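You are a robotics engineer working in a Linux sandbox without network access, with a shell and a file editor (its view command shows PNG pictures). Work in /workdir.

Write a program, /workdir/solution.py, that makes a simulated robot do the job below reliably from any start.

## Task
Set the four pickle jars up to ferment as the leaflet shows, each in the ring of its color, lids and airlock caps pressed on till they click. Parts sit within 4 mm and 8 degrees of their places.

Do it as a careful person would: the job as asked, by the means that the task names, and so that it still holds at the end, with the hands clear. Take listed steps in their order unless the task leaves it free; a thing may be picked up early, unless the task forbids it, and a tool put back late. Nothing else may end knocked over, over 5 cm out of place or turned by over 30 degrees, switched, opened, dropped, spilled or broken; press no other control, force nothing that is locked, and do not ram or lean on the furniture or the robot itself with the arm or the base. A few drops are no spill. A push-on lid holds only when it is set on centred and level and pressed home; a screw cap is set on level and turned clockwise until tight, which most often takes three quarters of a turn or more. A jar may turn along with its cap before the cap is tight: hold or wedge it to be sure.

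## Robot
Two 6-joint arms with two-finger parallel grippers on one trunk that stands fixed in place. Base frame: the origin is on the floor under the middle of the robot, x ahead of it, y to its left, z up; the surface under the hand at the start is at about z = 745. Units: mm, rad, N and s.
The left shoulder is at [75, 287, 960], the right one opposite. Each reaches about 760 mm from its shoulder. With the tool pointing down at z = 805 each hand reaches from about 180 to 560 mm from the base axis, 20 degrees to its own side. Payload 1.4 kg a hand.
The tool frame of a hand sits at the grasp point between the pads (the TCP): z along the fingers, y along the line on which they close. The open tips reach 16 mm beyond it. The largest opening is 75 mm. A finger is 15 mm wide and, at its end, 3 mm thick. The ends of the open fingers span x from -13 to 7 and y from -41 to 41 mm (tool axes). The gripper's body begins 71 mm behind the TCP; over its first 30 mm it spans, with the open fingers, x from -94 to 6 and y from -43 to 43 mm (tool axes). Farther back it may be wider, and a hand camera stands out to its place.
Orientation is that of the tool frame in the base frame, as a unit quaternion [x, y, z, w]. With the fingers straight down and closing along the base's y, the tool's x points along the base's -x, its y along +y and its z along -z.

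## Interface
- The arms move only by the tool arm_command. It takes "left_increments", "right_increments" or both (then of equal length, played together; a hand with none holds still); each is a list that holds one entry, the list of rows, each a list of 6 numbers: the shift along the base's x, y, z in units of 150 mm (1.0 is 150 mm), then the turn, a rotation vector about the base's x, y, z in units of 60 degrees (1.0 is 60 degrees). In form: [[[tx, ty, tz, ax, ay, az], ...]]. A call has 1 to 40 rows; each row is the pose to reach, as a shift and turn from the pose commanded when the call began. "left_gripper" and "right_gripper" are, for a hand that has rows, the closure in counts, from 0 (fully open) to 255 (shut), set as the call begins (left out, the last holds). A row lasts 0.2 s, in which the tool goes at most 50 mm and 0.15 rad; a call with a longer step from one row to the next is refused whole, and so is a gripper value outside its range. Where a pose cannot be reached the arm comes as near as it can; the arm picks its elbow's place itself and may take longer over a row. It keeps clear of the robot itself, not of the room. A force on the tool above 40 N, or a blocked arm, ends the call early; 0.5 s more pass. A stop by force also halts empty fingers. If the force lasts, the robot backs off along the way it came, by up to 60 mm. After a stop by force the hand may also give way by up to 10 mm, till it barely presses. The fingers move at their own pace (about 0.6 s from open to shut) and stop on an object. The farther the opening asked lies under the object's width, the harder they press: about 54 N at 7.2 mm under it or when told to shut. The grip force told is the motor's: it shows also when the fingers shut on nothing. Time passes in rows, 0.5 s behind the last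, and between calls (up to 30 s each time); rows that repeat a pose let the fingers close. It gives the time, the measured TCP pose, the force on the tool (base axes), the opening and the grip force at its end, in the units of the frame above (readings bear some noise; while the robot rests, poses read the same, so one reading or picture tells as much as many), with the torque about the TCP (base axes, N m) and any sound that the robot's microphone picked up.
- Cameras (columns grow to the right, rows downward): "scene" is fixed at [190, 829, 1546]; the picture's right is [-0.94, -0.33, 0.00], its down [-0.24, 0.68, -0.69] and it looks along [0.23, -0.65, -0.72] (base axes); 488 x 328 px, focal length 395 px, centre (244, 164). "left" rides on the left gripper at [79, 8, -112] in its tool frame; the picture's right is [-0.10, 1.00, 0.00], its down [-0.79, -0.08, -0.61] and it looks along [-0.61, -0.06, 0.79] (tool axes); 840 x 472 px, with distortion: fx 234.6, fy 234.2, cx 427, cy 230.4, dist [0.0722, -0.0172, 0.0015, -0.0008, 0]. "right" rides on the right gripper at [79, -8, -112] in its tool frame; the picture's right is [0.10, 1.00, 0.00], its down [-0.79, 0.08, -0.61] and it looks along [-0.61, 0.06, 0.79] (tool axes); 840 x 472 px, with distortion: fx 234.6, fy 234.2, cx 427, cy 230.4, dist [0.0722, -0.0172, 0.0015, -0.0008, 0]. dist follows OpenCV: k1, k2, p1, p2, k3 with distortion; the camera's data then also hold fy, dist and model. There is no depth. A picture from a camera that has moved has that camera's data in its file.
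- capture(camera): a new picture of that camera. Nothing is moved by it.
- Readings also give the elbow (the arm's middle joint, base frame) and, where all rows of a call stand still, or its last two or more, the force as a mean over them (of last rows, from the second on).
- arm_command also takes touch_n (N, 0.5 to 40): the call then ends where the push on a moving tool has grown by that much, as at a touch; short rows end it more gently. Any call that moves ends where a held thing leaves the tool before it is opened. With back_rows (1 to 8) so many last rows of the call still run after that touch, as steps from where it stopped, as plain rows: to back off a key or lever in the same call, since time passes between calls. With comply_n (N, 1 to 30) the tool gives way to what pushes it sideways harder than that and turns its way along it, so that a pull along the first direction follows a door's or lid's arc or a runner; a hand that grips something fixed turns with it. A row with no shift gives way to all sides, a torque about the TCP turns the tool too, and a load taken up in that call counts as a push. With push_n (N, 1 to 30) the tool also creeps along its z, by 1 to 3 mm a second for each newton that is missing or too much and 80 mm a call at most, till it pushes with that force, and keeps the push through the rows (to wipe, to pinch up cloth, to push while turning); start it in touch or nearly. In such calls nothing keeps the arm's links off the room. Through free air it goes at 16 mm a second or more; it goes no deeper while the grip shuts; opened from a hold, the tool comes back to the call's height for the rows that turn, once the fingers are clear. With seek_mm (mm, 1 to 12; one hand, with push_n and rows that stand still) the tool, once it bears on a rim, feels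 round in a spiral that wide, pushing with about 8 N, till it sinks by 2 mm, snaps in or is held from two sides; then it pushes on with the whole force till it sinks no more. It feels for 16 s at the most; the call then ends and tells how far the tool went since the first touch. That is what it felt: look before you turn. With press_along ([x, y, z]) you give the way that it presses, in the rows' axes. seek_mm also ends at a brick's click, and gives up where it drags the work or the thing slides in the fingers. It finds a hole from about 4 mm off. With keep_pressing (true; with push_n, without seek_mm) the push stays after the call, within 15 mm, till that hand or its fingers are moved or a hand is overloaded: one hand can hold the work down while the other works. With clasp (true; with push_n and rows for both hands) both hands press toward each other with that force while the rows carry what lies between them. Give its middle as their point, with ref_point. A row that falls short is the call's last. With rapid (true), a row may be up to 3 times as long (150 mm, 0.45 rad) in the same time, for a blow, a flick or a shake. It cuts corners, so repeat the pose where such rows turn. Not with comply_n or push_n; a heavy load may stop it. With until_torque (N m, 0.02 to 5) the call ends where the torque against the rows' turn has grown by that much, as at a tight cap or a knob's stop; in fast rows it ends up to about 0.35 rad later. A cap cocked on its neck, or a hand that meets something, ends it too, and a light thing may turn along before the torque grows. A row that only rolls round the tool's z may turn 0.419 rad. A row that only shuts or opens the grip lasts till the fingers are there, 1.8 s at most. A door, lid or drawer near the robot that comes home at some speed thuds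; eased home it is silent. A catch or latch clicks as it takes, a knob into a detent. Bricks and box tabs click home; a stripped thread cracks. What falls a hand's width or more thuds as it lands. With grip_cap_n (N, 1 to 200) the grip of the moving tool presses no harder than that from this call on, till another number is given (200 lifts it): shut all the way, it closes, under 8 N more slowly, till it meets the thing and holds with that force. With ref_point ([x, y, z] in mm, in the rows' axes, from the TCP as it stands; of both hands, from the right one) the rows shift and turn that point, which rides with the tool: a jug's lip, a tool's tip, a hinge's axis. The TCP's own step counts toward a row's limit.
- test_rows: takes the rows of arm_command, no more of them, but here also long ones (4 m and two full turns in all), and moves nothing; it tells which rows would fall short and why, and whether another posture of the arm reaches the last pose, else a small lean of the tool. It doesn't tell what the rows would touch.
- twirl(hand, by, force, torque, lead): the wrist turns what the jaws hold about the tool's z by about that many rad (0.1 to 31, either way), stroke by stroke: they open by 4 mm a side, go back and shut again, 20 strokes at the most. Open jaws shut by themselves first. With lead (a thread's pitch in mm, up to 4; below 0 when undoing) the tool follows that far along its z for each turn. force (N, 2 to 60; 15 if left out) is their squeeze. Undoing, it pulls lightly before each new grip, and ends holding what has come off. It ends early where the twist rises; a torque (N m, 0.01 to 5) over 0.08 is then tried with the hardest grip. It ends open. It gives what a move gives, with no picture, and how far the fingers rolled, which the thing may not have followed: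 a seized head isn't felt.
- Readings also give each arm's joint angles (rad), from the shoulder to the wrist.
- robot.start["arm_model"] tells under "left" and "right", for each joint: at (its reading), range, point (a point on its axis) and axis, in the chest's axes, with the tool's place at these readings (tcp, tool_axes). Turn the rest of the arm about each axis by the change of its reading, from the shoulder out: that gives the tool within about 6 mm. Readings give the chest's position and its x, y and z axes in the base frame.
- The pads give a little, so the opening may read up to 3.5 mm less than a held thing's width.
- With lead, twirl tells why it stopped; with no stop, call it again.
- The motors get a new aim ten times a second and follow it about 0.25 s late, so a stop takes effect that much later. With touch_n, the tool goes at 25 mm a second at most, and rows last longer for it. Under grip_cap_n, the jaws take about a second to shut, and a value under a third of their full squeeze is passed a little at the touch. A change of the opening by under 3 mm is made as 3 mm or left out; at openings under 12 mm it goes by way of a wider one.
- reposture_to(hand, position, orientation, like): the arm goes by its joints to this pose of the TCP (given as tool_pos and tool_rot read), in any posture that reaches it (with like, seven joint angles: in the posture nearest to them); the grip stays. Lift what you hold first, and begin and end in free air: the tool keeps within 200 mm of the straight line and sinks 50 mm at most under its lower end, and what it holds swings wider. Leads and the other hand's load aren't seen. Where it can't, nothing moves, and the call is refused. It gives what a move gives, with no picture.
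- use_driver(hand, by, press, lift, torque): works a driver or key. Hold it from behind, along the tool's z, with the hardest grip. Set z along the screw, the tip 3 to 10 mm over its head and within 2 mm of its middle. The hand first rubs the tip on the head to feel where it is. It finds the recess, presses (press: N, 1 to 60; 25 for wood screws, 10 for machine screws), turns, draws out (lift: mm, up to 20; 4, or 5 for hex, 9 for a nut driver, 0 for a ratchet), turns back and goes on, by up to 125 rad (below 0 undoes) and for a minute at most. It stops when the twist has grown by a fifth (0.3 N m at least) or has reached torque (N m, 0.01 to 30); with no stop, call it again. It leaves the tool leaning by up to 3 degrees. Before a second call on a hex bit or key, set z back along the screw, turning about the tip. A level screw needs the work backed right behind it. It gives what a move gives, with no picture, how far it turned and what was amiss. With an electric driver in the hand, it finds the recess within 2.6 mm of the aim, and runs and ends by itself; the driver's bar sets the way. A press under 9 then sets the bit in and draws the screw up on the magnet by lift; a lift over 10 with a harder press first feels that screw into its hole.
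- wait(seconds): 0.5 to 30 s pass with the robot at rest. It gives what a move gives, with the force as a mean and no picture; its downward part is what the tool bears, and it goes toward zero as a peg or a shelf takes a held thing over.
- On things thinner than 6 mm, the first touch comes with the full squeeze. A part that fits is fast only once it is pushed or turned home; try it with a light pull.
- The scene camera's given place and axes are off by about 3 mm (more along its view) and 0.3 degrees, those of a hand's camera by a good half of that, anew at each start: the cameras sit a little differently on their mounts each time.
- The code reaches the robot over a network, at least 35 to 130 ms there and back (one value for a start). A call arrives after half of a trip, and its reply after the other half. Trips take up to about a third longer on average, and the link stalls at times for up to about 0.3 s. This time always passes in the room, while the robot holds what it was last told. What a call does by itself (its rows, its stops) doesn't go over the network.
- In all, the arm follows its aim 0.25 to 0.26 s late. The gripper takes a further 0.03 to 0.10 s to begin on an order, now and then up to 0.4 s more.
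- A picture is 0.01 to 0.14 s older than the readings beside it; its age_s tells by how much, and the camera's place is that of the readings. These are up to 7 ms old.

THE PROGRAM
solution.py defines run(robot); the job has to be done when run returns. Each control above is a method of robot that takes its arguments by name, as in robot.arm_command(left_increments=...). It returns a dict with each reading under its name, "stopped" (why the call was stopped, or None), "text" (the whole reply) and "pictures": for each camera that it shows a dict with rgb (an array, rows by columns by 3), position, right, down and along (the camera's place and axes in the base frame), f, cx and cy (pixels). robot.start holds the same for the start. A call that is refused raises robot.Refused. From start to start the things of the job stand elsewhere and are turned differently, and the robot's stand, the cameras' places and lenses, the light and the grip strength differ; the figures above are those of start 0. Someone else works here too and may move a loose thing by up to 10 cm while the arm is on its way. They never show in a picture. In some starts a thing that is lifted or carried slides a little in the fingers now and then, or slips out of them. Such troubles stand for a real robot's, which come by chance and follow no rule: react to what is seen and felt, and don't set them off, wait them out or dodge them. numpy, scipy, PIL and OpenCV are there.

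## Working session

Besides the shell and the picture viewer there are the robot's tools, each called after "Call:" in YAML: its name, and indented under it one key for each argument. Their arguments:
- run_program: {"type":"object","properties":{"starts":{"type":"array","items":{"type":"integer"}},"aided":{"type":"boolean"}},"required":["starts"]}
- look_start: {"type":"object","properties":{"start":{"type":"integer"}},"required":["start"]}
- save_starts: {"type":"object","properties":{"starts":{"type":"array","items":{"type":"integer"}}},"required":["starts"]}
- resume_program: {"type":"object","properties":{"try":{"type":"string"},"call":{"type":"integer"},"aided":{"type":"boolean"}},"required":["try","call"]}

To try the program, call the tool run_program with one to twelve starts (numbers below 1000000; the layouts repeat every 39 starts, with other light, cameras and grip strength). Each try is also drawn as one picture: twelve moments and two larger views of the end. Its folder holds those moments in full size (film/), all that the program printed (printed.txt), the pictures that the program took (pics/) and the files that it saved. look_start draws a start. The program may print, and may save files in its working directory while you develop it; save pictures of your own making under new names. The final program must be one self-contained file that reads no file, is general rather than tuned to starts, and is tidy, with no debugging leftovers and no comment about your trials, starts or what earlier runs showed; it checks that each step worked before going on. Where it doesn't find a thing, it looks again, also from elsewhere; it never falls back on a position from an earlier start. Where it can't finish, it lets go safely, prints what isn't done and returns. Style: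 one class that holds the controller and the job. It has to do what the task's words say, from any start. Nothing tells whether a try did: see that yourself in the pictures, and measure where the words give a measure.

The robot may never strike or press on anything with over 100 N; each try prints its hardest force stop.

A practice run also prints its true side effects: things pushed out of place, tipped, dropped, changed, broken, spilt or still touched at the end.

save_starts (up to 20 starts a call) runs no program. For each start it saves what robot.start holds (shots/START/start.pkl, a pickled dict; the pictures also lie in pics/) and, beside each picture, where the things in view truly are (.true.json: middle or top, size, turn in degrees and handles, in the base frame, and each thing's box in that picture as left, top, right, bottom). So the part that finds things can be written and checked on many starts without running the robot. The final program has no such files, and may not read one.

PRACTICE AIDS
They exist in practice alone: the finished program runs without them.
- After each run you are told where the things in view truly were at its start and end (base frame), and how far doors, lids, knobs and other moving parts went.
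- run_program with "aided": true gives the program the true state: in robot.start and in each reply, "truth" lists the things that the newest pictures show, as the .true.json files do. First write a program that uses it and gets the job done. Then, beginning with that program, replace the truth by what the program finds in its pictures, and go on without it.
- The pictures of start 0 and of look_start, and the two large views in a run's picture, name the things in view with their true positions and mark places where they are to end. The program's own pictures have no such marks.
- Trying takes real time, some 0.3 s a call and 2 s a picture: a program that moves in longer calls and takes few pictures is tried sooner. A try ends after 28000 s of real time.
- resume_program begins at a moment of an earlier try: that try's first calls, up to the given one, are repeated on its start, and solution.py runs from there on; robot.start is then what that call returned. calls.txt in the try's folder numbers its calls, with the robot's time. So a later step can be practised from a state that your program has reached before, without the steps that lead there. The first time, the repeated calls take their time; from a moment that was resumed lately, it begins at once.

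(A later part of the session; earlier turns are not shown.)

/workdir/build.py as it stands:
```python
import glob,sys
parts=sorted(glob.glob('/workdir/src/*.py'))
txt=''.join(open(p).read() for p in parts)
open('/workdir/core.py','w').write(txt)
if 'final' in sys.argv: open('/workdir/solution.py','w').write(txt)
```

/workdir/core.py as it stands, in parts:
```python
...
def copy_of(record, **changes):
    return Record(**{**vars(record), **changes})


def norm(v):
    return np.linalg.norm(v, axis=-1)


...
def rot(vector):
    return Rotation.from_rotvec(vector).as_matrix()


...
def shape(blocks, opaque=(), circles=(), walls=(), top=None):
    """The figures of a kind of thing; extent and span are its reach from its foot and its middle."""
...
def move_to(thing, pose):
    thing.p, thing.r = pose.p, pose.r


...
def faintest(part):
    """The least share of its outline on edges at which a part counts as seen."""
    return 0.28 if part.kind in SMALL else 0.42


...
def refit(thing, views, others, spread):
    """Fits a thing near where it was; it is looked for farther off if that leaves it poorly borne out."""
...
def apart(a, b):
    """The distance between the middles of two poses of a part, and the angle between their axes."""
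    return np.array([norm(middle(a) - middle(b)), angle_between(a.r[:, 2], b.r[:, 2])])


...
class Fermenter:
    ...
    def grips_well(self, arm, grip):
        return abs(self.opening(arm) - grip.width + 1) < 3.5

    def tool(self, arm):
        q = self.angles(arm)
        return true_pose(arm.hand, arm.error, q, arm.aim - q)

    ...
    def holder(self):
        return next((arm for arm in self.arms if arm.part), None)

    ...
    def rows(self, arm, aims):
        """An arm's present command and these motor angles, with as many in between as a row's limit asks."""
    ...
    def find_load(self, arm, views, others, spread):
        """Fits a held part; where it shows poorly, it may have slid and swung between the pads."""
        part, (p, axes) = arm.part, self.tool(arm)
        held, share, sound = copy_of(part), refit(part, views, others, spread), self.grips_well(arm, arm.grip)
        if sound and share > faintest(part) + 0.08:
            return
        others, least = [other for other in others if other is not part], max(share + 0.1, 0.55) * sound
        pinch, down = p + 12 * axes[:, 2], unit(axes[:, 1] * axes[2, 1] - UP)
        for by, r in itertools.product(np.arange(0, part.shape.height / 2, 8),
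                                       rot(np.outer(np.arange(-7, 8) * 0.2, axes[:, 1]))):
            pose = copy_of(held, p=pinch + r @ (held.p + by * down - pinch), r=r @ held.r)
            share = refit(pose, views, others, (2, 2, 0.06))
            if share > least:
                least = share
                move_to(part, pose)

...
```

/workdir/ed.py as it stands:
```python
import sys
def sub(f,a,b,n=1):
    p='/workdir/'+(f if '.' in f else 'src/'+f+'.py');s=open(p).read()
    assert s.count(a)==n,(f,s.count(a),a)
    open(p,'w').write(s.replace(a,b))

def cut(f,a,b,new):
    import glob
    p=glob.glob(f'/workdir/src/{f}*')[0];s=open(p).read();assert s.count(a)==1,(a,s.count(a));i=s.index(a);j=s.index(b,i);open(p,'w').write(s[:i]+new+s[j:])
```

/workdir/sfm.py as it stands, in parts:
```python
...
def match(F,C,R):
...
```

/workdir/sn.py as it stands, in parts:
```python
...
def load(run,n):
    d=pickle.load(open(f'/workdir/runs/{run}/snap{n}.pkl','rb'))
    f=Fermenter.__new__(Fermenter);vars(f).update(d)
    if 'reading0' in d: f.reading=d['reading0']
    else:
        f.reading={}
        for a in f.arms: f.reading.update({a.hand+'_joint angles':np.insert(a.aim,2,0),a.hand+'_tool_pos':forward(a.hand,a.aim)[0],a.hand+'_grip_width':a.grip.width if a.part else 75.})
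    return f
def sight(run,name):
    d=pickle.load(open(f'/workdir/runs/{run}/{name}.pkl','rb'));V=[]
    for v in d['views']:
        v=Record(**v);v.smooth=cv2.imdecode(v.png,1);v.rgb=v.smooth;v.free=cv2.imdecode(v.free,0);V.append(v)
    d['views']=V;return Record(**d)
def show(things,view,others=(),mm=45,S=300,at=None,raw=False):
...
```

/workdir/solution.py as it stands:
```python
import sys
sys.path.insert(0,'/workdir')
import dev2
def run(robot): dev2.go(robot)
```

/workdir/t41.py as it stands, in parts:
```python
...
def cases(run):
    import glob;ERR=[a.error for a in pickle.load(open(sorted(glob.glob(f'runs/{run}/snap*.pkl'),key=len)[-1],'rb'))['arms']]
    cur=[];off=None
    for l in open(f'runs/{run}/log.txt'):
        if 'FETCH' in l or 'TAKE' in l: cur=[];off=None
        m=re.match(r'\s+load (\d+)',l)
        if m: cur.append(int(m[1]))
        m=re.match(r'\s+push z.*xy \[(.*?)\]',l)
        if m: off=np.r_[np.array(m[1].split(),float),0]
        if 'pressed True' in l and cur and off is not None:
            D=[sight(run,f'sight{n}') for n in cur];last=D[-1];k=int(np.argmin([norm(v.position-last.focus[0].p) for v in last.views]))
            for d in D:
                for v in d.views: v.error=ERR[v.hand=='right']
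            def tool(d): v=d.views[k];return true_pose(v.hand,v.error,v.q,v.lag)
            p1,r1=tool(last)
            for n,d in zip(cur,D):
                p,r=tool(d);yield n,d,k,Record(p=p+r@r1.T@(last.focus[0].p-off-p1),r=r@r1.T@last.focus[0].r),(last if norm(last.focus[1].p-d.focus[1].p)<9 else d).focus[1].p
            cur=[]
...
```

```bash
cd /workdir && awk '/FETCH airlock/{n++} n==3' runs/033_start131/log.txt | cut -c1-170 | head -60; for s in 60 101 104; do echo == $s; grep -B3 -A1 '!! Setback' runs/033_start$s/log.txt | cut -c1-170; done
```

```text
588 FETCH airlock right [ 414.  -587.2  760. ] tilt 89 lean 80 w30 h42 gap 14.0 t=946 cpu=124
    sight 592 [0.9 1.3 0.1] 0.9deg [46] hv [-1.   0.9 -4. ]
    sight 594 [0.3 0.1 0.2] 0.5deg [48] hv [-2.5  2.9 -6.3]
    sight 596 [ 0.  -0.3  0.1] 0.0deg [47] hv [-0.7 -0.3  0.9]
    down miss [-0.7  1.3 -1.8] F [-4.2  3.7  2.9] trim [  2.1  -6.3 -11.2   1.   -0.2   2.4] [ 1  1  1 -1  1  1]
    lift 601 [  7.1  -8.8 -22.3] 28.9deg [40] 55 61
    width 28.9 grip [-15.1  -7.8   5.6]
601 DELIVER airlock purple right lean 51 drop 0 gap 14.0
    load 607 [-1.  -5.1  6.8] 1.1deg goal [-0.6  0.5  0. ] off [-3.8 -5.  52.6] tilt 1.4 (43, 43, 76) ? hv [-0.7 -0.3  0.9]
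607 DELIVER airlock purple right lean 52 drop 0 gap 14.0
    load 611 [-1.7 -1.4 -0.7] 3.2deg goal [ 0.7 -1.   0. ] off [-4.9 -0.7 45.9] tilt 3.3 (43, 47, 76) ? hv [-0.7 -0.3  0.9]
    load 614 [1.1 0.4 0.5] 1.7deg goal [-0.7  0.6  0. ] off [ 2.9  3.6 29.3] tilt 2.0 (43, 48, 74) ? hv [0.4 3.  3.6]
    load 617 [ 1.2  1.3 -0.2] 2.5deg goal [-0.   0.1  0. ] off [ 3.3  1.9 26.7] tilt 2.5 (42, 46, 74) ? hv [ 1.  -0.   1.8]
    load 620 [-1.1 -0.9  0.4] 1.1deg goal [-0.1  0.6  0. ] off [-2.   0.2 25. ] tilt 1.0 (44, 45, 76) ? hv [-0.4  1.5 -0.4]
    load 623 [ 0.1  0.8 -0. ] 1.3deg goal [ 0.3 -0.1  0. ] off [-0.7  0.5 25. ] tilt 1.4 (42, 47, 75) ? hv [-0.4 -1.3  0. ]
      push0 z+10.0 F [ 0.1 -1.4  4.2] xy [-0.9  1. ] tilt 0.5
      push0 z+8.2 F [-0.8 -2.2  6.2] xy [4.3 5.6] tilt 1.8
      push8 z+7.5 F [-0.6 -1.3  5.9] xy [3.4 4.6] tilt 1.8
    pressed False
    load 633 [-3.9 -3.8  0.7] 1.3deg goal [ 0.8 -0.   0. ] off [-2.4 -1.3 45.7] tilt 0.4 (48, 42, 77) ? hv [-0.4 -1.3  0. ]
    load 636 [-2.  -2.  -3.6] 5.0deg goal [-0.7  0.2  0. ] off [-3.6 -3.2 21.2] tilt 5.0 (45, 47, 76) ? hv [ 0.1  0.6 -0.4]
636 DELIVER airlock purple right lean 57 drop 0 gap 13.9
    load 640 [-0.5 -0.8 -0. ] 0.6deg goal [ 1.  -0.6  0. ] off [-2.9 -2.2 44.5] tilt 1.2 (44, 54, 77) ? hv [ 0.1  0.6 -0.4]
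    load 643 [ 1.   1.1 -0.2] 1.0deg goal [-0.6  0.8  0. ] off [ 1.7  0.2 25. ] tilt 1.1 (48, 50, 77) ? hv [ 0.8 -0.2  0.1]
    load 646 [1.1 0.8 0.1] 1.0deg goal [-0.6 -0.2  0. ] off [ 1.3  0.6 24.3] tilt 0.8 (50, 53, 76) ? hv [-0.6 -0.6 -0.8]
    load 649 [1.  1.1 0.3] 1.0deg goal [0.3 0.2 0. ] off [ 0.3  1.5 27.3] tilt 0.9 (47, 45, 78) ? hv [0.2 0.5 1.9]
    load 652 [ 0.1  0.2 -1. ] 2.0deg goal [-0.1 -0.2  0. ] off [ 1.1  1.3 23.5] tilt 2.0 (49, 47, 77) ? hv [ 0.3 -0.1 -0.5]
    load 655 [-5.1 -4.5  1.3] 2.6deg goal [0.4 0.3 0. ] off [-6.6 -5.4 26.8] tilt 2.5 (50, 52, 76) ? hv [ 0.4 -0.6  0.5]
    load 658 [-5.7 -6.3 -1.3] 22.0deg goal [-0.2 -0.2  0. ] off [-14.6 -11.8  25.8] tilt 22.3 (47, 55, 77) ? hv [-0.2  1.4 -0. ]
658 DELIVER airlock purple right lean 81 drop 0 gap 14.0
    load 662 [-0.1  0.4  0.5] 0.8deg goal [-0.1  0.1  0. ] off [-1.9  0.7 41.8] tilt 0.6 (57, 55, 76) ? hv [-0.2  1.4 -0. ]
    load 665 [-0.1  0.6  0.2] 0.2deg goal [0.2 0.4 0. ] off [-1.5 -1.3 24.7] tilt 0.5 (57, 53, 72) ? hv [-1.  -1.4 -0.5]
    load 668 [ 0.6 -0.1 -0.1] 0.8deg goal [-0.1  0.2  0. ] off [-0.2 -0.1 25.3] tilt 0.8 (57, 52, 73) ? hv [-0.7 -0.2  0.4]
      push0 z+14.6 F [ 0.9 -1.2  4.8] xy [0.1 2.3] tilt 1.2
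      push4 z+14.8 F [ 0.5 -1.   5.9] xy [1.1 2.8] tilt 1.8
      push9 z+14.3 F [-3.  -2.4  3.7] xy [0.9 1.6] tilt 1.9
    pressed False
    load 679 [-0.3  0.9 -0.2] 1.0deg goal [-0.1 -0.5  0. ] off [ 0.2  1.3 46.3] tilt 1.0 (56, 55, 74) ? hv [-0.7 -0.2  0.4]
    load 682 [ 0.2 -0.4  0.2] 1.5deg goal [0.1 0.2 0. ] off [-0.6 -1.5 24.7] tilt 1.6 (55, 57, 68) ? hv [ 0.5  0.2 -0.5]
      push0 z+9.8 F [ 1.8 -0.3  4.1] xy [-1.2  0.5] tilt 0.2
      push0 z-0.7 F [ 0.9 -0.3  4.2] xy [-0.7  0.1] tilt 0.6
      push8 z-0.4 F [2.1 0.7 1.5] xy [-0.9  0.4] tilt 0.9
      push16 z-0.0 F [0.8 0.  2.1] xy [ 0.5 -0.8] tilt 1.4
    pressed True
    sits 693 True [50] [ 1.7 -0.3 -0.1] 1.5deg
== 60
    sight 176 [ 0.2 -0.1 -0. ] 0.7deg [48] hv [0.3 0.7 0.8]
    down miss [ 1.3 -0.7  0.9] F [1.5 2.  3.6] trim [ 2.9 -9.8  2.5 -2.5  3.7 -0.3] [ 1  1  1 -1  1  1]
    EXTRA 180 {'stopped': 'stopped in row 9 (left hand): the held thing left the tool; the commanded pose is now the measured one'}
!! Setback: the jar has slipped out of the left hand
180 SURVEY 
--
    sits 333 True [54] [ 1.   0.3 -1.3] 1.6deg
333 FETCH weight left [367.1 308.8 769.2] tilt 0 lean 29 w16 h32 gap 14.0 t=551 cpu=101
    sight 337 [0. 0. 0.] 0.0deg [3] hv [ 0.3 -0.   1. ]
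!! Setback: the weight does not show where it was
337 SURVEY 
--
    sits 664 True [73] [-0.3  0.   0.1] 0.4deg
664 FETCH airlock right [ 510.9 -335.7  787.2] tilt 2 lean 45 w30 h44 gap 14.0 t=1072 cpu=145
    sight 668 [0. 0. 0.] 0.0deg [40] hv [-1.7  0.7 -1.1]
!! Setback: the airlock does not show where it was
668 SURVEY 
== 101
WORLD 74 n 20 caddy [498.5  44.6 744.5] [0, 0, 0, 0] l(515,-245,768;0|64/78) l(516,-155,768;0|62/79) l(606,-245,768;1|60/74) l(675,-150,764;12|56/72) c(394,-176,761;0|97/
74 FETCH jar left [492.  492.1 773.6] tilt 90 lean 61 w60 h61 gap 11.2 t=92 cpu=63
    sight 78 [0. 0. 0.] 0.0deg [37] hv [-0.7 -1.2 -1.7]
!! Setback: the jar does not show where it was
78 SURVEY 
--
    width 57.3 grip [1.  0.5 0.7]
163 DELIVER jar orange left lean 61 drop 0 gap 14.0
    EXTRA 165 {'stopped': 'stopped in row 28 (left hand): the held thing left the tool; the commanded pose is now the measured one'}
!! Setback: the jar has slipped out of the left hand
165 SURVEY 
--
    sight 458 [ 0.3 -0.2  0. ] 0.2deg [64] hv [ 0.9 -0.6  1.2]
    down miss [ 0.5 -0.5  0.9] F [ 1.5 -0.3  3.9] trim [ 0.5 -3.3 -7.   2.4  4.6  3.6] [ 1  1  1 -1  1  1]
    EXTRA 462 {'stopped': 'stopped in row 9 (left hand): the held thing left the tool; the commanded pose is now the measured one'}
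!! Setback: the weight has slipped out of the left hand
462 SURVEY 
== 104
    sits 272 True [62] [-3.4  0.7  1.4] 1.0deg
272 FETCH weight left [520.6 201.6 768.5] tilt 0 lean 29 w16 h32 gap 14.0 t=460 cpu=98
    sight 276 [0. 0. 0.] 0.0deg [4] hv [0.6 0.8 0.8]
!! Setback: the weight does not show where it was
276 SURVEY 
```

```bash
cd /workdir && export OMP_NUM_THREADS=1 && cat > t71.py <<'E'
from sn import *
run=sys.argv[1];rows=[]
for n in sys.argv[2:]:
    d=sight(run,'sight'+n);part=d.focus[0];k=[t is part for t in d.things].index(True);old=d.old[k] if hasattr(d,'old') else part
    ims=[]
    for v in (d.views*2)[:2]: ims+=[show([part],v,raw=True,mm=55),show([part,old],v,mm=55)]
    rows.append(np.hstack(ims))
cv2.imwrite('v/a.png',np.vstack(rows))
E
python3 t71.py 033_start131 601 607 623 662
```

```text
(no output)
```

View /workdir/v/a.png

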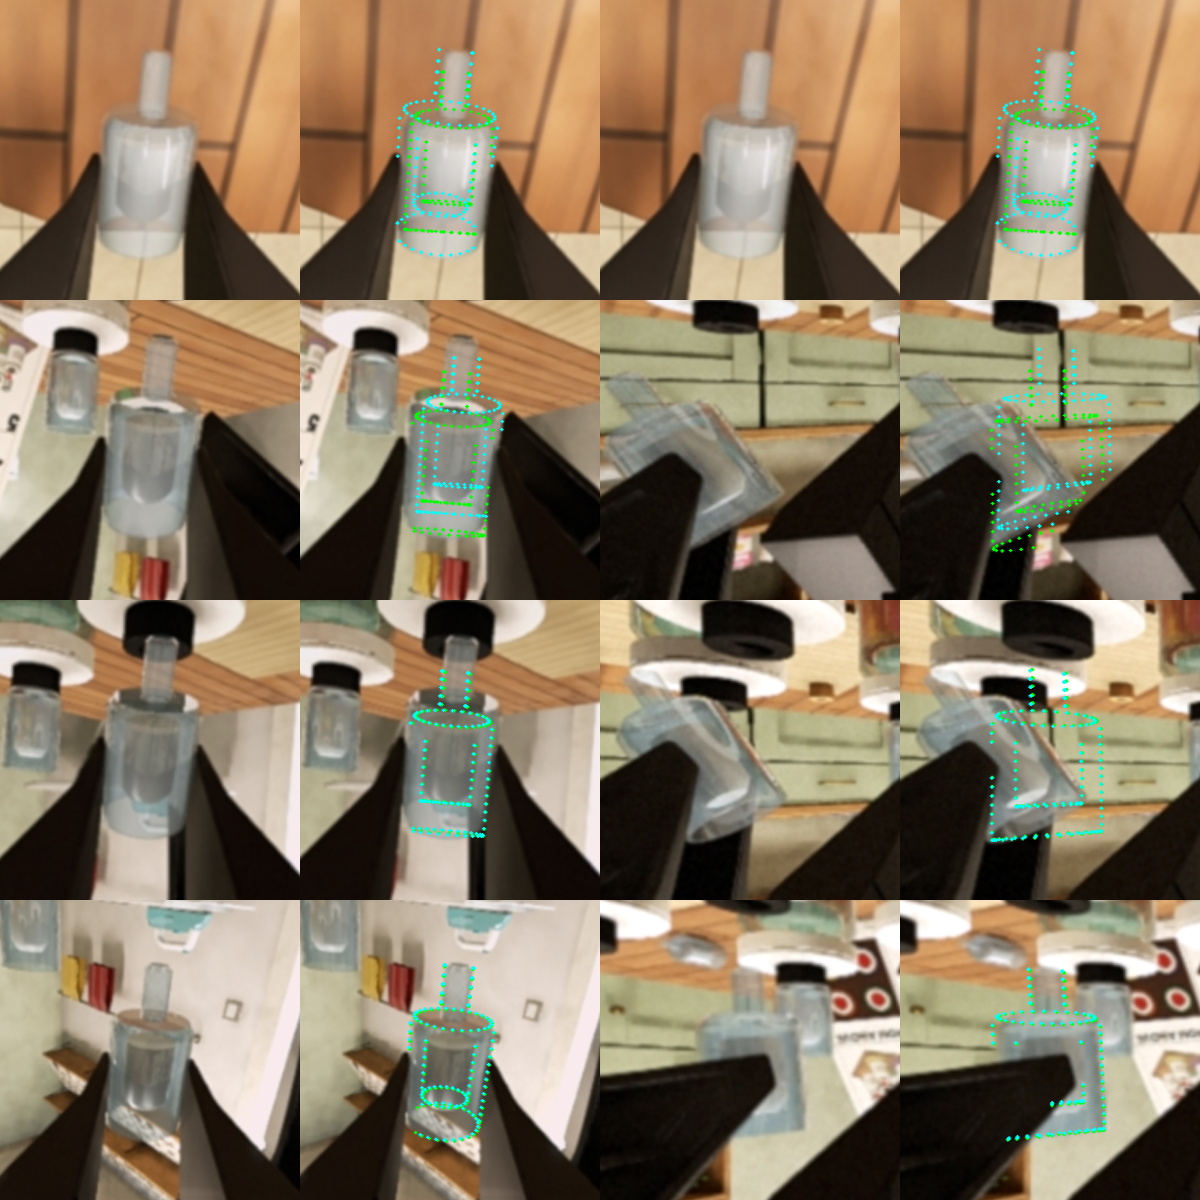

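```bash
cd /workdir && python3 - <<'E'
import glob,re
import numpy as np
for f in sorted(glob.glob('runs/02[89]_*/log.txt')+glob.glob('runs/03?_*/log.txt')):
    L=open(f).read().split('\n');kind=None
    for i,l in enumerate(L):
        m=re.match(r'\d+ (FETCH|TAKE) (\w+)',l)
        if m: kind=m[2]
        m=re.match(r'    lift (\d+) \[(.*?)\] ([\d.]+)deg \[(\d+)\] (\d+) (\d+)',l)
        if m and int(m[6])>1:
            nxt=[x for x in L[i:i+8] if x.startswith('    load')][:1]
            big=np.linalg.norm(np.array(m[2].split(),float))>1 or float(m[3])>1
            if big or int(m[5])>=53: print(f[5:-8],kind,l.strip(),L[i+1].strip()[:10],'|',re.sub(r'goal.*tilt|hv.*','',nxt[0].strip()) if nxt else '')
E
echo; grep -h "^    load" runs/03[0-3]_*/log.txt | grep -o "([0-9]*, [0-9]*, [0-9]*)" | tr -d '(),' | awk '$1<50{print $2-$1, $2}' | sort -n | uniq -c | tail -22
```

```text
029_start47 jar lift 112 [ -5.9   1.1 -39.2] 1.6deg [40] 59 106 width 50.9 | 
032_start76 jar lift 122 [0. 0. 0.] 0.0deg [48] 55 106 width 59.2 | load 127 [-0.5  0.4  0.3] 0.6deg  1.9 (54, 54, 69) ERR [-1.5  2.1  0.2] 
033_start101 jar lift 251 [0. 0. 0.] 0.0deg [49] 53 106 width 58.5 | load 257 [-2.9 -0.3 -0.4] 0.3deg  1.7 (57, 56, 71) ERR [-0.6  1.  -0.2] 
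033_start101 airlock lift 745 [0. 0. 0.] 0.0deg [48] 56 61 width 28.9 | load 753 [0.8 1.5 1.7] 2.1deg  1.3 (55, 52, 70) ? 
033_start104 jar lift 118 [0. 0. 0.] 0.0deg [49] 56 106 width 59.4 | load 124 [ 0.3 -3.  -0.8] 2.9deg  4.2 (57, 51, 69) ERR [-1.3  0.9  0.8] 
033_start131 airlock lift 601 [  7.1  -8.8 -22.3] 28.9deg [40] 55 61 width 28.9 | load 607 [-1.  -5.1  6.8] 1.1deg  1.4 (43, 43, 76) ? 

      1 9 51
      1 9 52
      1 10 54
      1 24 72
      1 25 74
      1 26 73
      1 27 75
      1 28 75
      1 28 76
      1 30 77
      1 31 79
      2 32 79
      1 33 76
      1 34 82
      1 35 81
      1 35 82
      1 35 83
      1 36 80
      1 39 86
      1 40 84
      1 41 84
      1 44 86
```

```bash
cd /workdir && export OMP_NUM_THREADS=1 && cat > /tmp/e.py <<'E'
from ed import sub, cut
sub('75_look','''        """Fits a held part; where it shows poorly, it may have slid and swung between the pads."""
        part, (p, axes) = arm.part, self.tool(arm)
        held, share, sound = copy_of(part), refit(part, views, others, spread), self.grips_well(arm, arm.grip)
        if sound and share > faintest(part) + 0.08:
            return
        others, least = [other for other in others if other is not part], max(share + 0.1, 0.55) * sound
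''','''        """Fits a held part; where it shows poorly, it may have slid and swung between the pads since it was taken."""
        part, (p, axes), held = arm.part, self.tool(arm), self.in_hand(arm, arm.first_grip)
        share, sound = refit(part, views, others, spread), self.grips_well(arm, arm.grip)
        if sound and share > faintest(part) + 0.08:
            return
        others = [other for other in others if other is not part]
        least = max(share + 0.1, 0.54 if len(views) > 1 else 0.62) if sound else 0
''')
sub('70_control','''            if part:
                p, r = self.tool(arm)
                part.r = r @ arm.grip.r.T
                part.p = p - part.r @ arm.grip.p
        return None
''','''            if part:
                move_to(part, self.in_hand(arm, arm.grip))
        return None

    def in_hand(self, arm, grip):
        """A hand's part as it would be with this grip."""
        p, r = self.tool(arm)
        return copy_of(arm.part, p=p - r @ grip.r.T @ grip.p, r=r @ grip.r.T)
''')
sub('70_control','adrift=False, part=None, grip=None, taken_at=0)','adrift=False, part=None, grip=None, first_grip=None, taken_at=0)')
sub('85_act','part.doubts, arm.taken_at = 0, self.setbacks','part.doubts, arm.first_grip, arm.taken_at = 0, arm.grip, self.setbacks')
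E
PYTHONPATH=. python3 /tmp/e.py && python3 build.py && cat > t72.py <<'E'
from sn import *
import core
run='033_start131'
f=load(run,601);a=f.holder();d=sight(run,'sight601');k=[t is d.focus[0] for t in d.things].index(True)
old=d.old[k];g=a.grip;p,r=f.tool(a);first=copy_of(g,p=old.r.T@(p-old.p),r=old.r.T@r)
for n in (607,636):
    f=load(run,n);a=f.holder();a.first_grip=first;d=sight(run,f'sight{n}');b=copy_of(a.part)
    SH=[];_r=core.refit
    def rf(*x): s=_r(*x);SH.append(round(s*100));return s
    core.refit=rf;f.find_load(a,d.views,f.things,(1.5,1.5,0.035));core.refit=_r
    print(n,SH[0],sorted(SH)[-4:],apart(a.part,b),apart(a.part,f.in_hand(a,first)))
E
python3 t72.py; awk 'length>120' core.py
```

```text
607 42 [47, 48, 49, 50] [0.49 0.01] [20.87  0.5 ]
636 44 [51, 51, 52, 53] [0.19 0.01] [12.38  0.41]
```

```bash
cd /workdir && export OMP_NUM_THREADS=1 && cat > /tmp/e.py <<'E'
from ed import sub, cut
sub('75_look','least = max(share + 0.1, 0.54 if len(views) > 1 else 0.62) if sound else 0','least = max(share + 0.03, 0.47 if len(views) > 1 else 0.55) if sound else 0')
sub('75_look','''        for by, r in itertools.product(np.arange(0, part.shape.height / 2, 8),
                                       rot(np.outer(np.arange(-7, 8) * 0.2, axes[:, 1]))):
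            pose = copy_of(held, p=pinch + r @ (held.p + by * down - pinch), r=r @ held.r)
            share = refit(pose, views, others, (2, 2, 0.06))
''','''        for slide, swing in itertools.product(np.arange(0, part.shape.height / 2, 8), np.arange(-7, 8) * 0.2):
            r = rot(swing * axes[:, 1])
            pose = copy_of(held, p=pinch + r @ (held.p + slide * down - pinch), r=r @ held.r)
            share = refit(pose, views, others, (2, 2, 0.06)) - (0.07 if sound and (slide or swing) else 0)
''')
E
PYTHONPATH=. python3 /tmp/e.py && python3 build.py && python3 t72.py; awk 'length>120' core.py
```

```text
607 42 [47, 48, 49, 50] [19.59  0.52] [2.67 0.03]
636 44 [51, 51, 52, 53] [11.38  0.39] [2.18 0.01]
```

Call:
run_program:
  starts: [158,159,160,163,176,178,184,194]
  aided: true

```text
start 158: the program ran to its end; ended at 1577 s after 928 calls; force stops 0; side effects: none; picture: runs/034_start158/film.png
truly, at the start (base frame, mm): fermenting caddy middle [490.0, -50.0, 762.0], turned -90.0 degrees; cucumber pickle jar middle [571.0, 213.0, 804.0], turned 117.0 degrees; pickling weight middle [464.0, 239.0, 768.0], turned -80.0 degrees; airlock middle [348.0, -487.0, 775.0], turned -170.0 degrees; carrot pickle jar middle [473.0, 396.0, 801.0], turned -5.0 degrees; pickling weight middle [363.0, 105.0, 768.0], turned -143.0 degrees; airlock middle [535.0, -491.0, 775.0], turned -44.0 degrees; cabbage pickle jar middle [585.0, 358.0, 804.0], turned 85.0 degrees; pickling weight middle [348.0, 309.0, 768.0], turned 93.0 degrees; airlock middle [633.0, -472.0, 775.0], turned 1.0 degrees; lemon pickle jar middle [462.0, 148.0, 804.0], turned -50.0 degrees; pickling weight middle [370.0, 190.0, 768.0], turned 79.0 degrees; airlock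 middle [448.0, -505.0, 775.0], turned -45.0 degrees; fermenting lid middle [560.0, -250.0, 768.0], turned -90.0 degrees; airlock cap middle [329.0, -219.0, 759.0], turned 155.0 degrees; fermenting lid middle [557.0, -328.0, 768.0], turned -104.0 degrees
truly, at the end (base frame, mm): fermenting caddy middle [490.0, -50.0, 762.0], turned -90.0 degrees; cucumber pickle jar middle [540.0, 0.0, 809.0], turned 98.0 degrees; pickling weight middle [440.0, -2.0, 839.0], turned -112.0 degrees; airlock middle [541.0, -100.0, 886.0], turned -121.0 degrees; carrot pickle jar middle [541.0, -101.0, 809.0], turned -73.0 degrees; pickling weight middle [540.0, -101.0, 839.0], turned -174.0 degrees; airlock middle [540.0, 0.0, 886.0], turned 5.0 degrees; cabbage pickle jar middle [440.0, 0.0, 809.0], turned 42.0 degrees; pickling weight middle [442.0, -101.0, 839.0], turned 43.0 degrees; airlock middle [441.0, -100.0, 886.0], turned 50.0 degrees; lemon pickle jar middle [440.0, -101.0, 809.0], turned -80.0 degrees; pickling weight middle [541.0, 1.0, 839.0], turned 49.0 degrees; airlock middle [440.0, -1.0, 886.0], turned 26.0 degrees; fermenting lid middle [440.0, 0.0, 861.0], turned -71.0 degrees; airlock cap middle [440.0, -1.0, 913.0], turned 132.0 degrees; fermenting lid middle [541.0, -101.0, 861.0], turned -86.0 degrees
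Setback: out of reach
Setback: the weight has to be taken anew
END [5, 5, 5, 5] calls 928 t 1577 cpu 237

start 159: the program ran to its end; ended at 1215 s after 750 calls; force stops 0; side effects: none; picture: runs/034_start159/film.png
truly, at the start (base frame, mm): fermenting caddy middle [392.0, 1.0, 762.0], turned -94.0 degrees; cucumber pickle jar middle [564.0, 279.0, 804.0], turned -83.0 degrees; pickling weight middle [453.0, 287.0, 768.0], turned 163.0 degrees; airlock middle [541.0, -420.0, 785.0], turned -57.0 degrees; carrot pickle jar middle [420.0, 379.0, 804.0], turned 48.0 degrees; pickling weight middle [345.0, 176.0, 768.0], turned 108.0 degrees; airlock middle [484.0, -451.0, 775.0], turned 28.0 degrees; cabbage pickle jar middle [521.0, 407.0, 804.0], turned -7.0 degrees; pickling weight middle [334.0, 435.0, 764.0], turned -11.0 degrees; airlock middle [401.0, -393.0, 785.0], turned -166.0 degrees; lemon pickle jar middle [461.0, 200.0, 804.0], turned 159.0 degrees; pickling weight middle [606.0, 419.0, 766.0], turned -133.0 degrees; airlock middle [612.0, -402.0, 775.0], turned -16.0 degrees; fermenting lid middle [576.0, -189.0, 768.0], turned 157.0 degrees; airlock cap middle [364.0, -186.0, 761.0], turned -86.0 degrees; fermenting lid middle [561.0, -304.0, 768.0], turned -95.0 degrees
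truly, at the end (base frame, mm): fermenting caddy middle [392.0, 1.0, 762.0], turned -94.0 degrees; cucumber pickle jar middle [445.0, 48.0, 809.0], turned -111.0 degrees; pickling weight middle [444.0, 47.0, 839.0], turned 134.0 degrees; airlock middle [438.0, -53.0, 886.0], turned -28.0 degrees; carrot pickle jar middle [439.0, -53.0, 809.0], turned -2.0 degrees; pickling weight middle [440.0, -53.0, 839.0], turned 77.0 degrees; airlock middle [340.0, -47.0, 886.0], turned 88.0 degrees; cabbage pickle jar middle [345.0, 53.0, 809.0], turned -47.0 degrees; pickling weight middle [338.0, -46.0, 839.0], turned -53.0 degrees; airlock middle [345.0, 53.0, 886.0], turned -106.0 degrees; lemon pickle jar middle [339.0, -47.0, 809.0], turned 109.0 degrees; pickling weight middle [344.0, 52.0, 839.0], turned 148.0 degrees; airlock middle [445.0, 48.0, 886.0], turned 34.0 degrees; fermenting lid middle [339.0, -47.0, 861.0], turned -172.0 degrees; airlock cap middle [445.0, 48.0, 913.0], turned -86.0 degrees; fermenting lid middle [445.0, 48.0, 861.0], turned -55.0 degrees
END [5, 5, 5, 5] calls 750 t 1215 cpu 170

start 160: the program ran to its end; ended at 1429 s after 904 calls; force stops 0; side effects: none; picture: runs/034_start160/film.png
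truly, at the start (base frame, mm): fermenting caddy middle [464.0, -108.0, 762.0], turned -160.0 degrees; cucumber pickle jar middle [570.0, 196.0, 804.0], turned -30.0 degrees; pickling weight middle [470.0, 190.0, 768.0], turned -90.0 degrees; airlock middle [590.0, -554.0, 775.0], turned 58.0 degrees; carrot pickle jar middle [464.0, 315.0, 804.0], turned -156.0 degrees; pickling weight middle [421.0, 66.0, 768.0], turned 120.0 degrees; airlock middle [347.0, -556.0, 775.0], turned 131.0 degrees; cabbage pickle jar middle [578.0, 343.0, 800.0], turned 147.0 degrees; pickling weight middle [328.0, 335.0, 765.0], turned 68.0 degrees; airlock middle [316.0, -475.0, 775.0], turned 1.0 degrees; lemon pickle jar middle [346.0, 104.0, 804.0], turned 91.0 degrees; pickling weight middle [341.0, 213.0, 768.0], turned 174.0 degrees; airlock middle [458.0, -634.0, 760.0], turned -43.0 degrees; fermenting lid middle [603.0, -291.0, 768.0], turned -174.0 degrees; airlock cap middle [365.0, -280.0, 761.0], turned -90.0 degrees; fermenting lid middle [585.0, -395.0, 768.0], turned -23.0 degrees
truly, at the end (base frame, mm): fermenting caddy middle [464.0, -108.0, 762.0], turned -160.0 degrees; cucumber pickle jar middle [528.0, -138.0, 809.0], turned -55.0 degrees; pickling weight middle [493.0, -44.0, 839.0], turned -111.0 degrees; airlock middle [399.0, -78.0, 886.0], turned 118.0 degrees; carrot pickle jar middle [435.0, -173.0, 809.0], turned 155.0 degrees; pickling weight middle [435.0, -173.0, 839.0], turned 91.0 degrees; airlock middle [493.0, -44.0, 886.0], turned -160.0 degrees; cabbage pickle jar middle [493.0, -44.0, 809.0], turned 50.0 degrees; pickling weight middle [399.0, -78.0, 839.0], turned -62.0 degrees; airlock middle [529.0, -138.0, 886.0], turned 59.0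 degrees; lemon pickle jar middle [399.0, -78.0, 809.0], turned 80.0 degrees; pickling weight middle [529.0, -140.0, 839.0], turned 134.0 degrees; airlock middle [435.0, -173.0, 886.0], turned -3.0 degrees; fermenting lid middle [435.0, -173.0, 861.0], turned -154.0 degrees; airlock cap middle [493.0, -44.0, 913.0], turned -51.0 degrees; fermenting lid middle [493.0, -44.0, 861.0], turned 16.0 degrees
Setback: the weight does not show where it was
Setback: the airlock does not show where it was
END [5, 5, 5, 5] calls 904 t 1429 cpu 153

start 163: the program ran to its end; ended at 1401 s after 843 calls; force stops 0; side effects: none; picture: runs/034_start163/film.png
truly, at the start (base frame, mm): fermenting caddy middle [538.0, -24.0, 762.0], turned -81.0 degrees; cucumber pickle jar middle [635.0, 292.0, 804.0], turned -78.0 degrees; pickling weight middle [545.0, 289.0, 768.0], turned -88.0 degrees; airlock middle [524.0, -344.0, 772.0], turned 85.0 degrees; carrot pickle jar middle [542.0, 379.0, 804.0], turned -103.0 degrees; pickling weight middle [521.0, 205.0, 768.0], turned -157.0 degrees; airlock middle [518.0, -445.0, 775.0], turned -44.0 degrees; cabbage pickle jar middle [632.0, 382.0, 804.0], turned -83.0 degrees; pickling weight middle [433.0, 407.0, 768.0], turned 46.0 degrees; airlock middle [640.0, -377.0, 785.0], turned -105.0 degrees; lemon pickle jar middle [390.0, 162.0, 800.0], turned 170.0 degrees; pickling weight middle [455.0, 286.0, 768.0], turned -88.0 degrees; airlock middle [505.0, -508.0, 760.0], turned 135.0 degrees; fermenting lid middle [607.0, -209.0, 768.0], turned -92.0 degrees; airlock cap middle [384.0, -179.0, 761.0], turned -128.0 degrees; fermenting lid middle [604.0, -299.0, 768.0], turned -92.0 degrees
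truly, at the end (base frame, mm): fermenting caddy middle [538.0, -23.0, 762.0], turned -81.0 degrees; cucumber pickle jar middle [580.0, 34.0, 809.0], turned -118.0 degrees; pickling weight middle [580.0, 33.0, 839.0], turned -118.0 degrees; airlock middle [481.0, 18.0, 886.0], turned -61.0 degrees; carrot pickle jar middle [596.0, -64.0, 809.0], turned -152.0 degrees; pickling weight middle [596.0, -63.0, 839.0], turned 175.0 degrees; airlock middle [596.0, -64.0, 886.0], turned -4.0 degrees; cabbage pickle jar middle [481.0, 18.0, 809.0], turned -134.0 degrees; pickling weight middle [481.0, 19.0, 839.0], turned -4.0 degrees; airlock middle [580.0, 35.0, 886.0], turned -67.0 degrees; lemon pickle jar middle [496.0, -81.0, 809.0], turned 116.0 degrees; pickling weight middle [497.0, -81.0, 839.0], turned -128.0 degrees; airlock middle [496.0, -80.0, 886.0], turned -9.0 degrees; fermenting lid middle [481.0, 18.0, 861.0], turned -81.0 degrees; airlock cap middle [481.0, 18.0, 913.0], turned -98.0 degrees; fermenting lid middle [580.0, 34.0, 861.0], turned -65.0 degrees
Setback: the airlock does not show where it was
END [5, 5, 5, 5] calls 843 t 1401 cpu 175

start 176: the program ran to its end; ended at 1349 s after 858 calls; force stops 0; side effects: none; picture: runs/034_start176/film.png
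truly, at the start (base frame, mm): fermenting caddy middle [516.0, 68.0, 762.0], turned 172.0 degrees; cucumber pickle jar middle [646.0, 342.0, 804.0], turned -78.0 degrees; pickling weight middle [556.0, 338.0, 768.0], turned -88.0 degrees; airlock middle [614.0, -408.0, 775.0], turned 148.0 degrees; carrot pickle jar middle [565.0, 446.0, 804.0], turned -71.0 degrees; pickling weight middle [515.0, 249.0, 768.0], turned -107.0 degrees; airlock middle [509.0, -348.0, 785.0], turned -100.0 degrees; cabbage pickle jar middle [687.0, 475.0, 804.0], turned 144.0 degrees; pickling weight middle [486.0, 447.0, 768.0], turned 180.0 degrees; airlock middle [679.0, -399.0, 775.0], turned 116.0 degrees; lemon pickle jar middle [434.0, 246.0, 804.0], turned 161.0 degrees; pickling weight middle [463.0, 356.0, 768.0], turned 38.0 degrees; airlock middle [427.0, -391.0, 775.0], turned -131.0 degrees; fermenting lid middle [695.0, -120.0, 766.0], turned 130.0 degrees; airlock cap middle [416.0, -120.0, 757.0], turned -105.0 degrees; fermenting lid middle [700.0, -240.0, 768.0], turned 38.0 degrees
truly, at the end (base frame, mm): fermenting caddy middle [516.0, 68.0, 762.0], turned 172.0 degrees; cucumber pickle jar middle [559.0, 12.0, 809.0], turned -118.0 degrees; pickling weight middle [573.0, 110.0, 839.0], turned -119.0 degrees; airlock middle [474.0, 126.0, 886.0], turned -153.0 degrees; carrot pickle jar middle [459.0, 26.0, 809.0], turned -121.0 degrees; pickling weight middle [474.0, 126.0, 839.0], turned -128.0 degrees; airlock middle [559.0, 12.0, 886.0], turned -70.0 degrees; cabbage pickle jar middle [573.0, 110.0, 809.0], turned 133.0 degrees; pickling weight middle [459.0, 25.0, 839.0], turned 131.0 degrees; airlock middle [459.0, 27.0, 886.0], turned 165.0 degrees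; lemon pickle jar middle [474.0, 126.0, 809.0], turned 139.0 degrees; pickling weight middle [559.0, 11.0, 839.0], turned -2.0 degrees; airlock middle [574.0, 110.0, 886.0], turned -62.0 degrees; fermenting lid middle [459.0, 26.0, 861.0], turned 141.0 degrees; airlock cap middle [474.0, 126.0, 913.0], turned -83.0 degrees; fermenting lid middle [559.0, 12.0, 861.0], turned 53.0 degrees
Setback: the weight does not show where it was
END [5, 5, 5, 5] calls 858 t 1349 cpu 139

start 178: the program ran to its end; ended at 1528 s after 946 calls; force stops 0; side effects: none; picture: runs/034_start178/film.png
truly, at the start (base frame, mm): fermenting caddy middle [536.0, -25.0, 762.0], turned -87.0 degrees; cucumber pickle jar middle [671.0, 258.0, 800.0], turned -43.0 degrees; pickling weight middle [510.0, 252.0, 768.0], turned -88.0 degrees; airlock middle [644.0, -553.0, 760.0], turned -153.0 degrees; carrot pickle jar middle [507.0, 342.0, 804.0], turned -103.0 degrees; pickling weight middle [419.0, 174.0, 768.0], turned -12.0 degrees; airlock middle [583.0, -493.0, 760.0], turned -123.0 degrees; cabbage pickle jar middle [602.0, 372.0, 804.0], turned 180.0 degrees; pickling weight middle [377.0, 337.0, 768.0], turned 157.0 degrees; airlock middle [382.0, -435.0, 785.0], turned 48.0 degrees; lemon pickle jar middle [643.0, 161.0, 804.0], turned -33.0 degrees; pickling weight middle [420.0, 249.0, 768.0], turned -88.0 degrees; airlock middle [414.0, -495.0, 775.0], turned 49.0 degrees; fermenting lid middle [670.0, -238.0, 766.0], turned -42.0 degrees; airlock cap middle [415.0, -230.0, 761.0], turned -90.0 degrees; fermenting lid middle [664.0, -354.0, 767.0], turned 41.0 degrees
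truly, at the end (base frame, mm): fermenting caddy middle [536.0, -25.0, 762.0], turned -87.0 degrees; cucumber pickle jar middle [584.0, 28.0, 809.0], turned -60.0 degrees; pickling weight middle [482.0, 21.0, 839.0], turned -118.0 degrees; airlock middle [484.0, 22.0, 886.0], turned 174.0 degrees; carrot pickle jar middle [590.0, -73.0, 809.0], turned -142.0 degrees; pickling weight middle [588.0, -73.0, 839.0], turned -43.0 degrees; airlock middle [489.0, -78.0, 886.0], turned -110.0 degrees; cabbage pickle jar middle [483.0, 21.0, 809.0], turned 140.0 degrees; pickling weight middle [487.0, -77.0, 839.0], turned 108.0 degrees; airlock middle [584.0, 28.0, 886.0], turned 98.0 degrees; lemon pickle jar middle [489.0, -78.0, 809.0], turned -63.0 degrees; pickling weight middle [585.0, 27.0, 839.0], turned -105.0 degrees; airlock middle [590.0, -72.0, 886.0], turned 97.0 degrees; fermenting lid middle [489.0, -78.0, 861.0], turned -11.0 degrees; airlock cap middle [584.0, 28.0, 913.0], turned -48.0 degrees; fermenting lid middle [483.0, 21.0, 861.0], turned 79.0 degrees
Setback: the fingers have missed the airlock
END [5, 5, 5, 5] calls 946 t 1528 cpu 148

start 184: the program ran to its end; ended at 1291 s after 783 calls; force stops 1, the hardest at 43 N; side effects: none; picture: runs/034_start184/film.png
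truly, at the start (base frame, mm): fermenting caddy middle [398.0, 24.0, 762.0], turned -94.0 degrees; cucumber pickle jar middle [497.0, 354.0, 804.0], turned -79.0 degrees; pickling weight middle [385.0, 357.0, 768.0], turned 32.0 degrees; airlock middle [582.0, -309.0, 775.0], turned 97.0 degrees; carrot pickle jar middle [405.0, 442.0, 804.0], turned -104.0 degrees; pickling weight middle [263.0, 245.0, 767.0], turned 101.0 degrees; airlock middle [330.0, -302.0, 785.0], turned -6.0 degrees; cabbage pickle jar middle [490.0, 485.0, 804.0], turned -91.0 degrees; pickling weight middle [303.0, 412.0, 768.0], turned 56.0 degrees; airlock middle [271.0, -265.0, 775.0], turned 67.0 degrees; lemon pickle jar middle [571.0, 231.0, 800.0], turned 42.0 degrees; pickling weight middle [288.0, 323.0, 768.0], turned -134.0 degrees; airlock middle [508.0, -407.0, 775.0], turned 126.0 degrees; fermenting lid middle [570.0, -116.0, 764.0], turned 166.0 degrees; airlock cap middle [286.0, -164.0, 761.0], turned 134.0 degrees; fermenting lid middle [510.0, -240.0, 768.0], turned -90.0 degrees
truly, at the end (base frame, mm): fermenting caddy middle [398.0, 24.0, 762.0], turned -94.0 degrees; cucumber pickle jar middle [451.0, 70.0, 809.0], turned -119.0 degrees; pickling weight middle [443.0, -32.0, 839.0], turned -20.0 degrees; airlock middle [451.0, 70.0, 886.0], turned 137.0 degrees; carrot pickle jar middle [444.0, -30.0, 809.0], turned -163.0 degrees; pickling weight middle [351.0, 78.0, 839.0], turned 3.0 degrees; airlock middle [445.0, -30.0, 886.0], turned 14.0 degrees; cabbage pickle jar middle [352.0, 78.0, 809.0], turned -142.0 degrees; pickling weight middle [451.0, 70.0, 839.0], turned -5.0 degrees; airlock middle [345.0, -22.0, 886.0], turned 78.0 degrees; lemon pickle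 jar middle [345.0, -22.0, 809.0], turned -12.0 degrees; pickling weight middle [345.0, -23.0, 839.0], turned 136.0 degrees; airlock middle [352.0, 78.0, 886.0], turned -175.0 degrees; fermenting lid middle [345.0, -22.0, 861.0], turned -173.0 degrees; airlock cap middle [451.0, 70.0, 913.0], turned -157.0 degrees; fermenting lid middle [352.0, 78.0, 861.0], turned -51.0 degrees
Setback: stopped in row 1 (right hand): the force on the tool passed its limit at 43 N (the readings are from after the stop); the commanded pose is now the measured one
END [5, 5, 5, 5] calls 783 t 1290 cpu 147

start 194: the program ran to its end; ended at 1367 s after 853 calls; force stops 0; side effects: none; picture: runs/034_start194/film.png
truly, at the start (base frame, mm): fermenting caddy middle [512.0, -83.0, 762.0], turned 79.0 degrees; cucumber pickle jar middle [613.0, 193.0, 804.0], turned -80.0 degrees; pickling weight middle [489.0, 157.0, 768.0], turned -165.0 degrees; airlock middle [677.0, -451.0, 775.0], turned 14.0 degrees; carrot pickle jar middle [524.0, 283.0, 804.0], turned -105.0 degrees; pickling weight middle [395.0, 121.0, 768.0], turned 17.0 degrees; airlock middle [590.0, -451.0, 785.0], turned 115.0 degrees; cabbage pickle jar middle [650.0, 323.0, 804.0], turned 172.0 degrees; pickling weight middle [412.0, 275.0, 768.0], turned 26.0 degrees; airlock middle [401.0, -418.0, 785.0], turned 82.0 degrees; lemon pickle jar middle [638.0, 107.0, 804.0], turned 80.0 degrees; pickling weight middle [388.0, 195.0, 768.0], turned 110.0 degrees; airlock middle [576.0, -544.0, 775.0], turned 142.0 degrees; fermenting lid middle [614.0, -264.0, 768.0], turned -58.0 degrees; airlock cap middle [381.0, -248.0, 756.0], turned -175.0 degrees; fermenting lid middle [631.0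, -358.0, 768.0], turned 27.0 degrees
truly, at the end (base frame, mm): fermenting caddy middle [512.0, -83.0, 762.0], turned 79.0 degrees; cucumber pickle jar middle [454.0, -124.0, 809.0], turned -120.0 degrees; pickling weight middle [474.0, -26.0, 839.0], turned 175.0 degrees; airlock middle [453.0, -124.0, 886.0], turned 54.0 degrees; carrot pickle jar middle [473.0, -25.0, 809.0], turned -136.0 degrees; pickling weight middle [552.0, -143.0, 839.0], turned -13.0 degrees; airlock middle [571.0, -44.0, 886.0], turned 154.0 degrees; cabbage pickle jar middle [551.0, -143.0, 809.0], turned 132.0 degrees; pickling weight middle [455.0, -125.0, 839.0], turned -14.0 degrees; airlock middle [552.0, -143.0, 886.0], turned 122.0 degrees; lemon pickle jar middle [571.0, -44.0, 809.0], turned 21.0 degrees; pickling weight middle [571.0, -43.0, 839.0], turned 70.0 degrees; airlock middle [473.0, -25.0, 886.0], turned -159.0 degrees; fermenting lid middle [551.0, -143.0, 861.0], turned -39.0 degrees; airlock cap middle [552.0, -143.0, 913.0], turned -138.0 degrees; fermenting lid middle [571.0, -44.0, 861.0], turned 56.0 degrees
Setback: the cap does not show where it was
END [5, 5, 5, 5] calls 853 t 1367 cpu 145
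```

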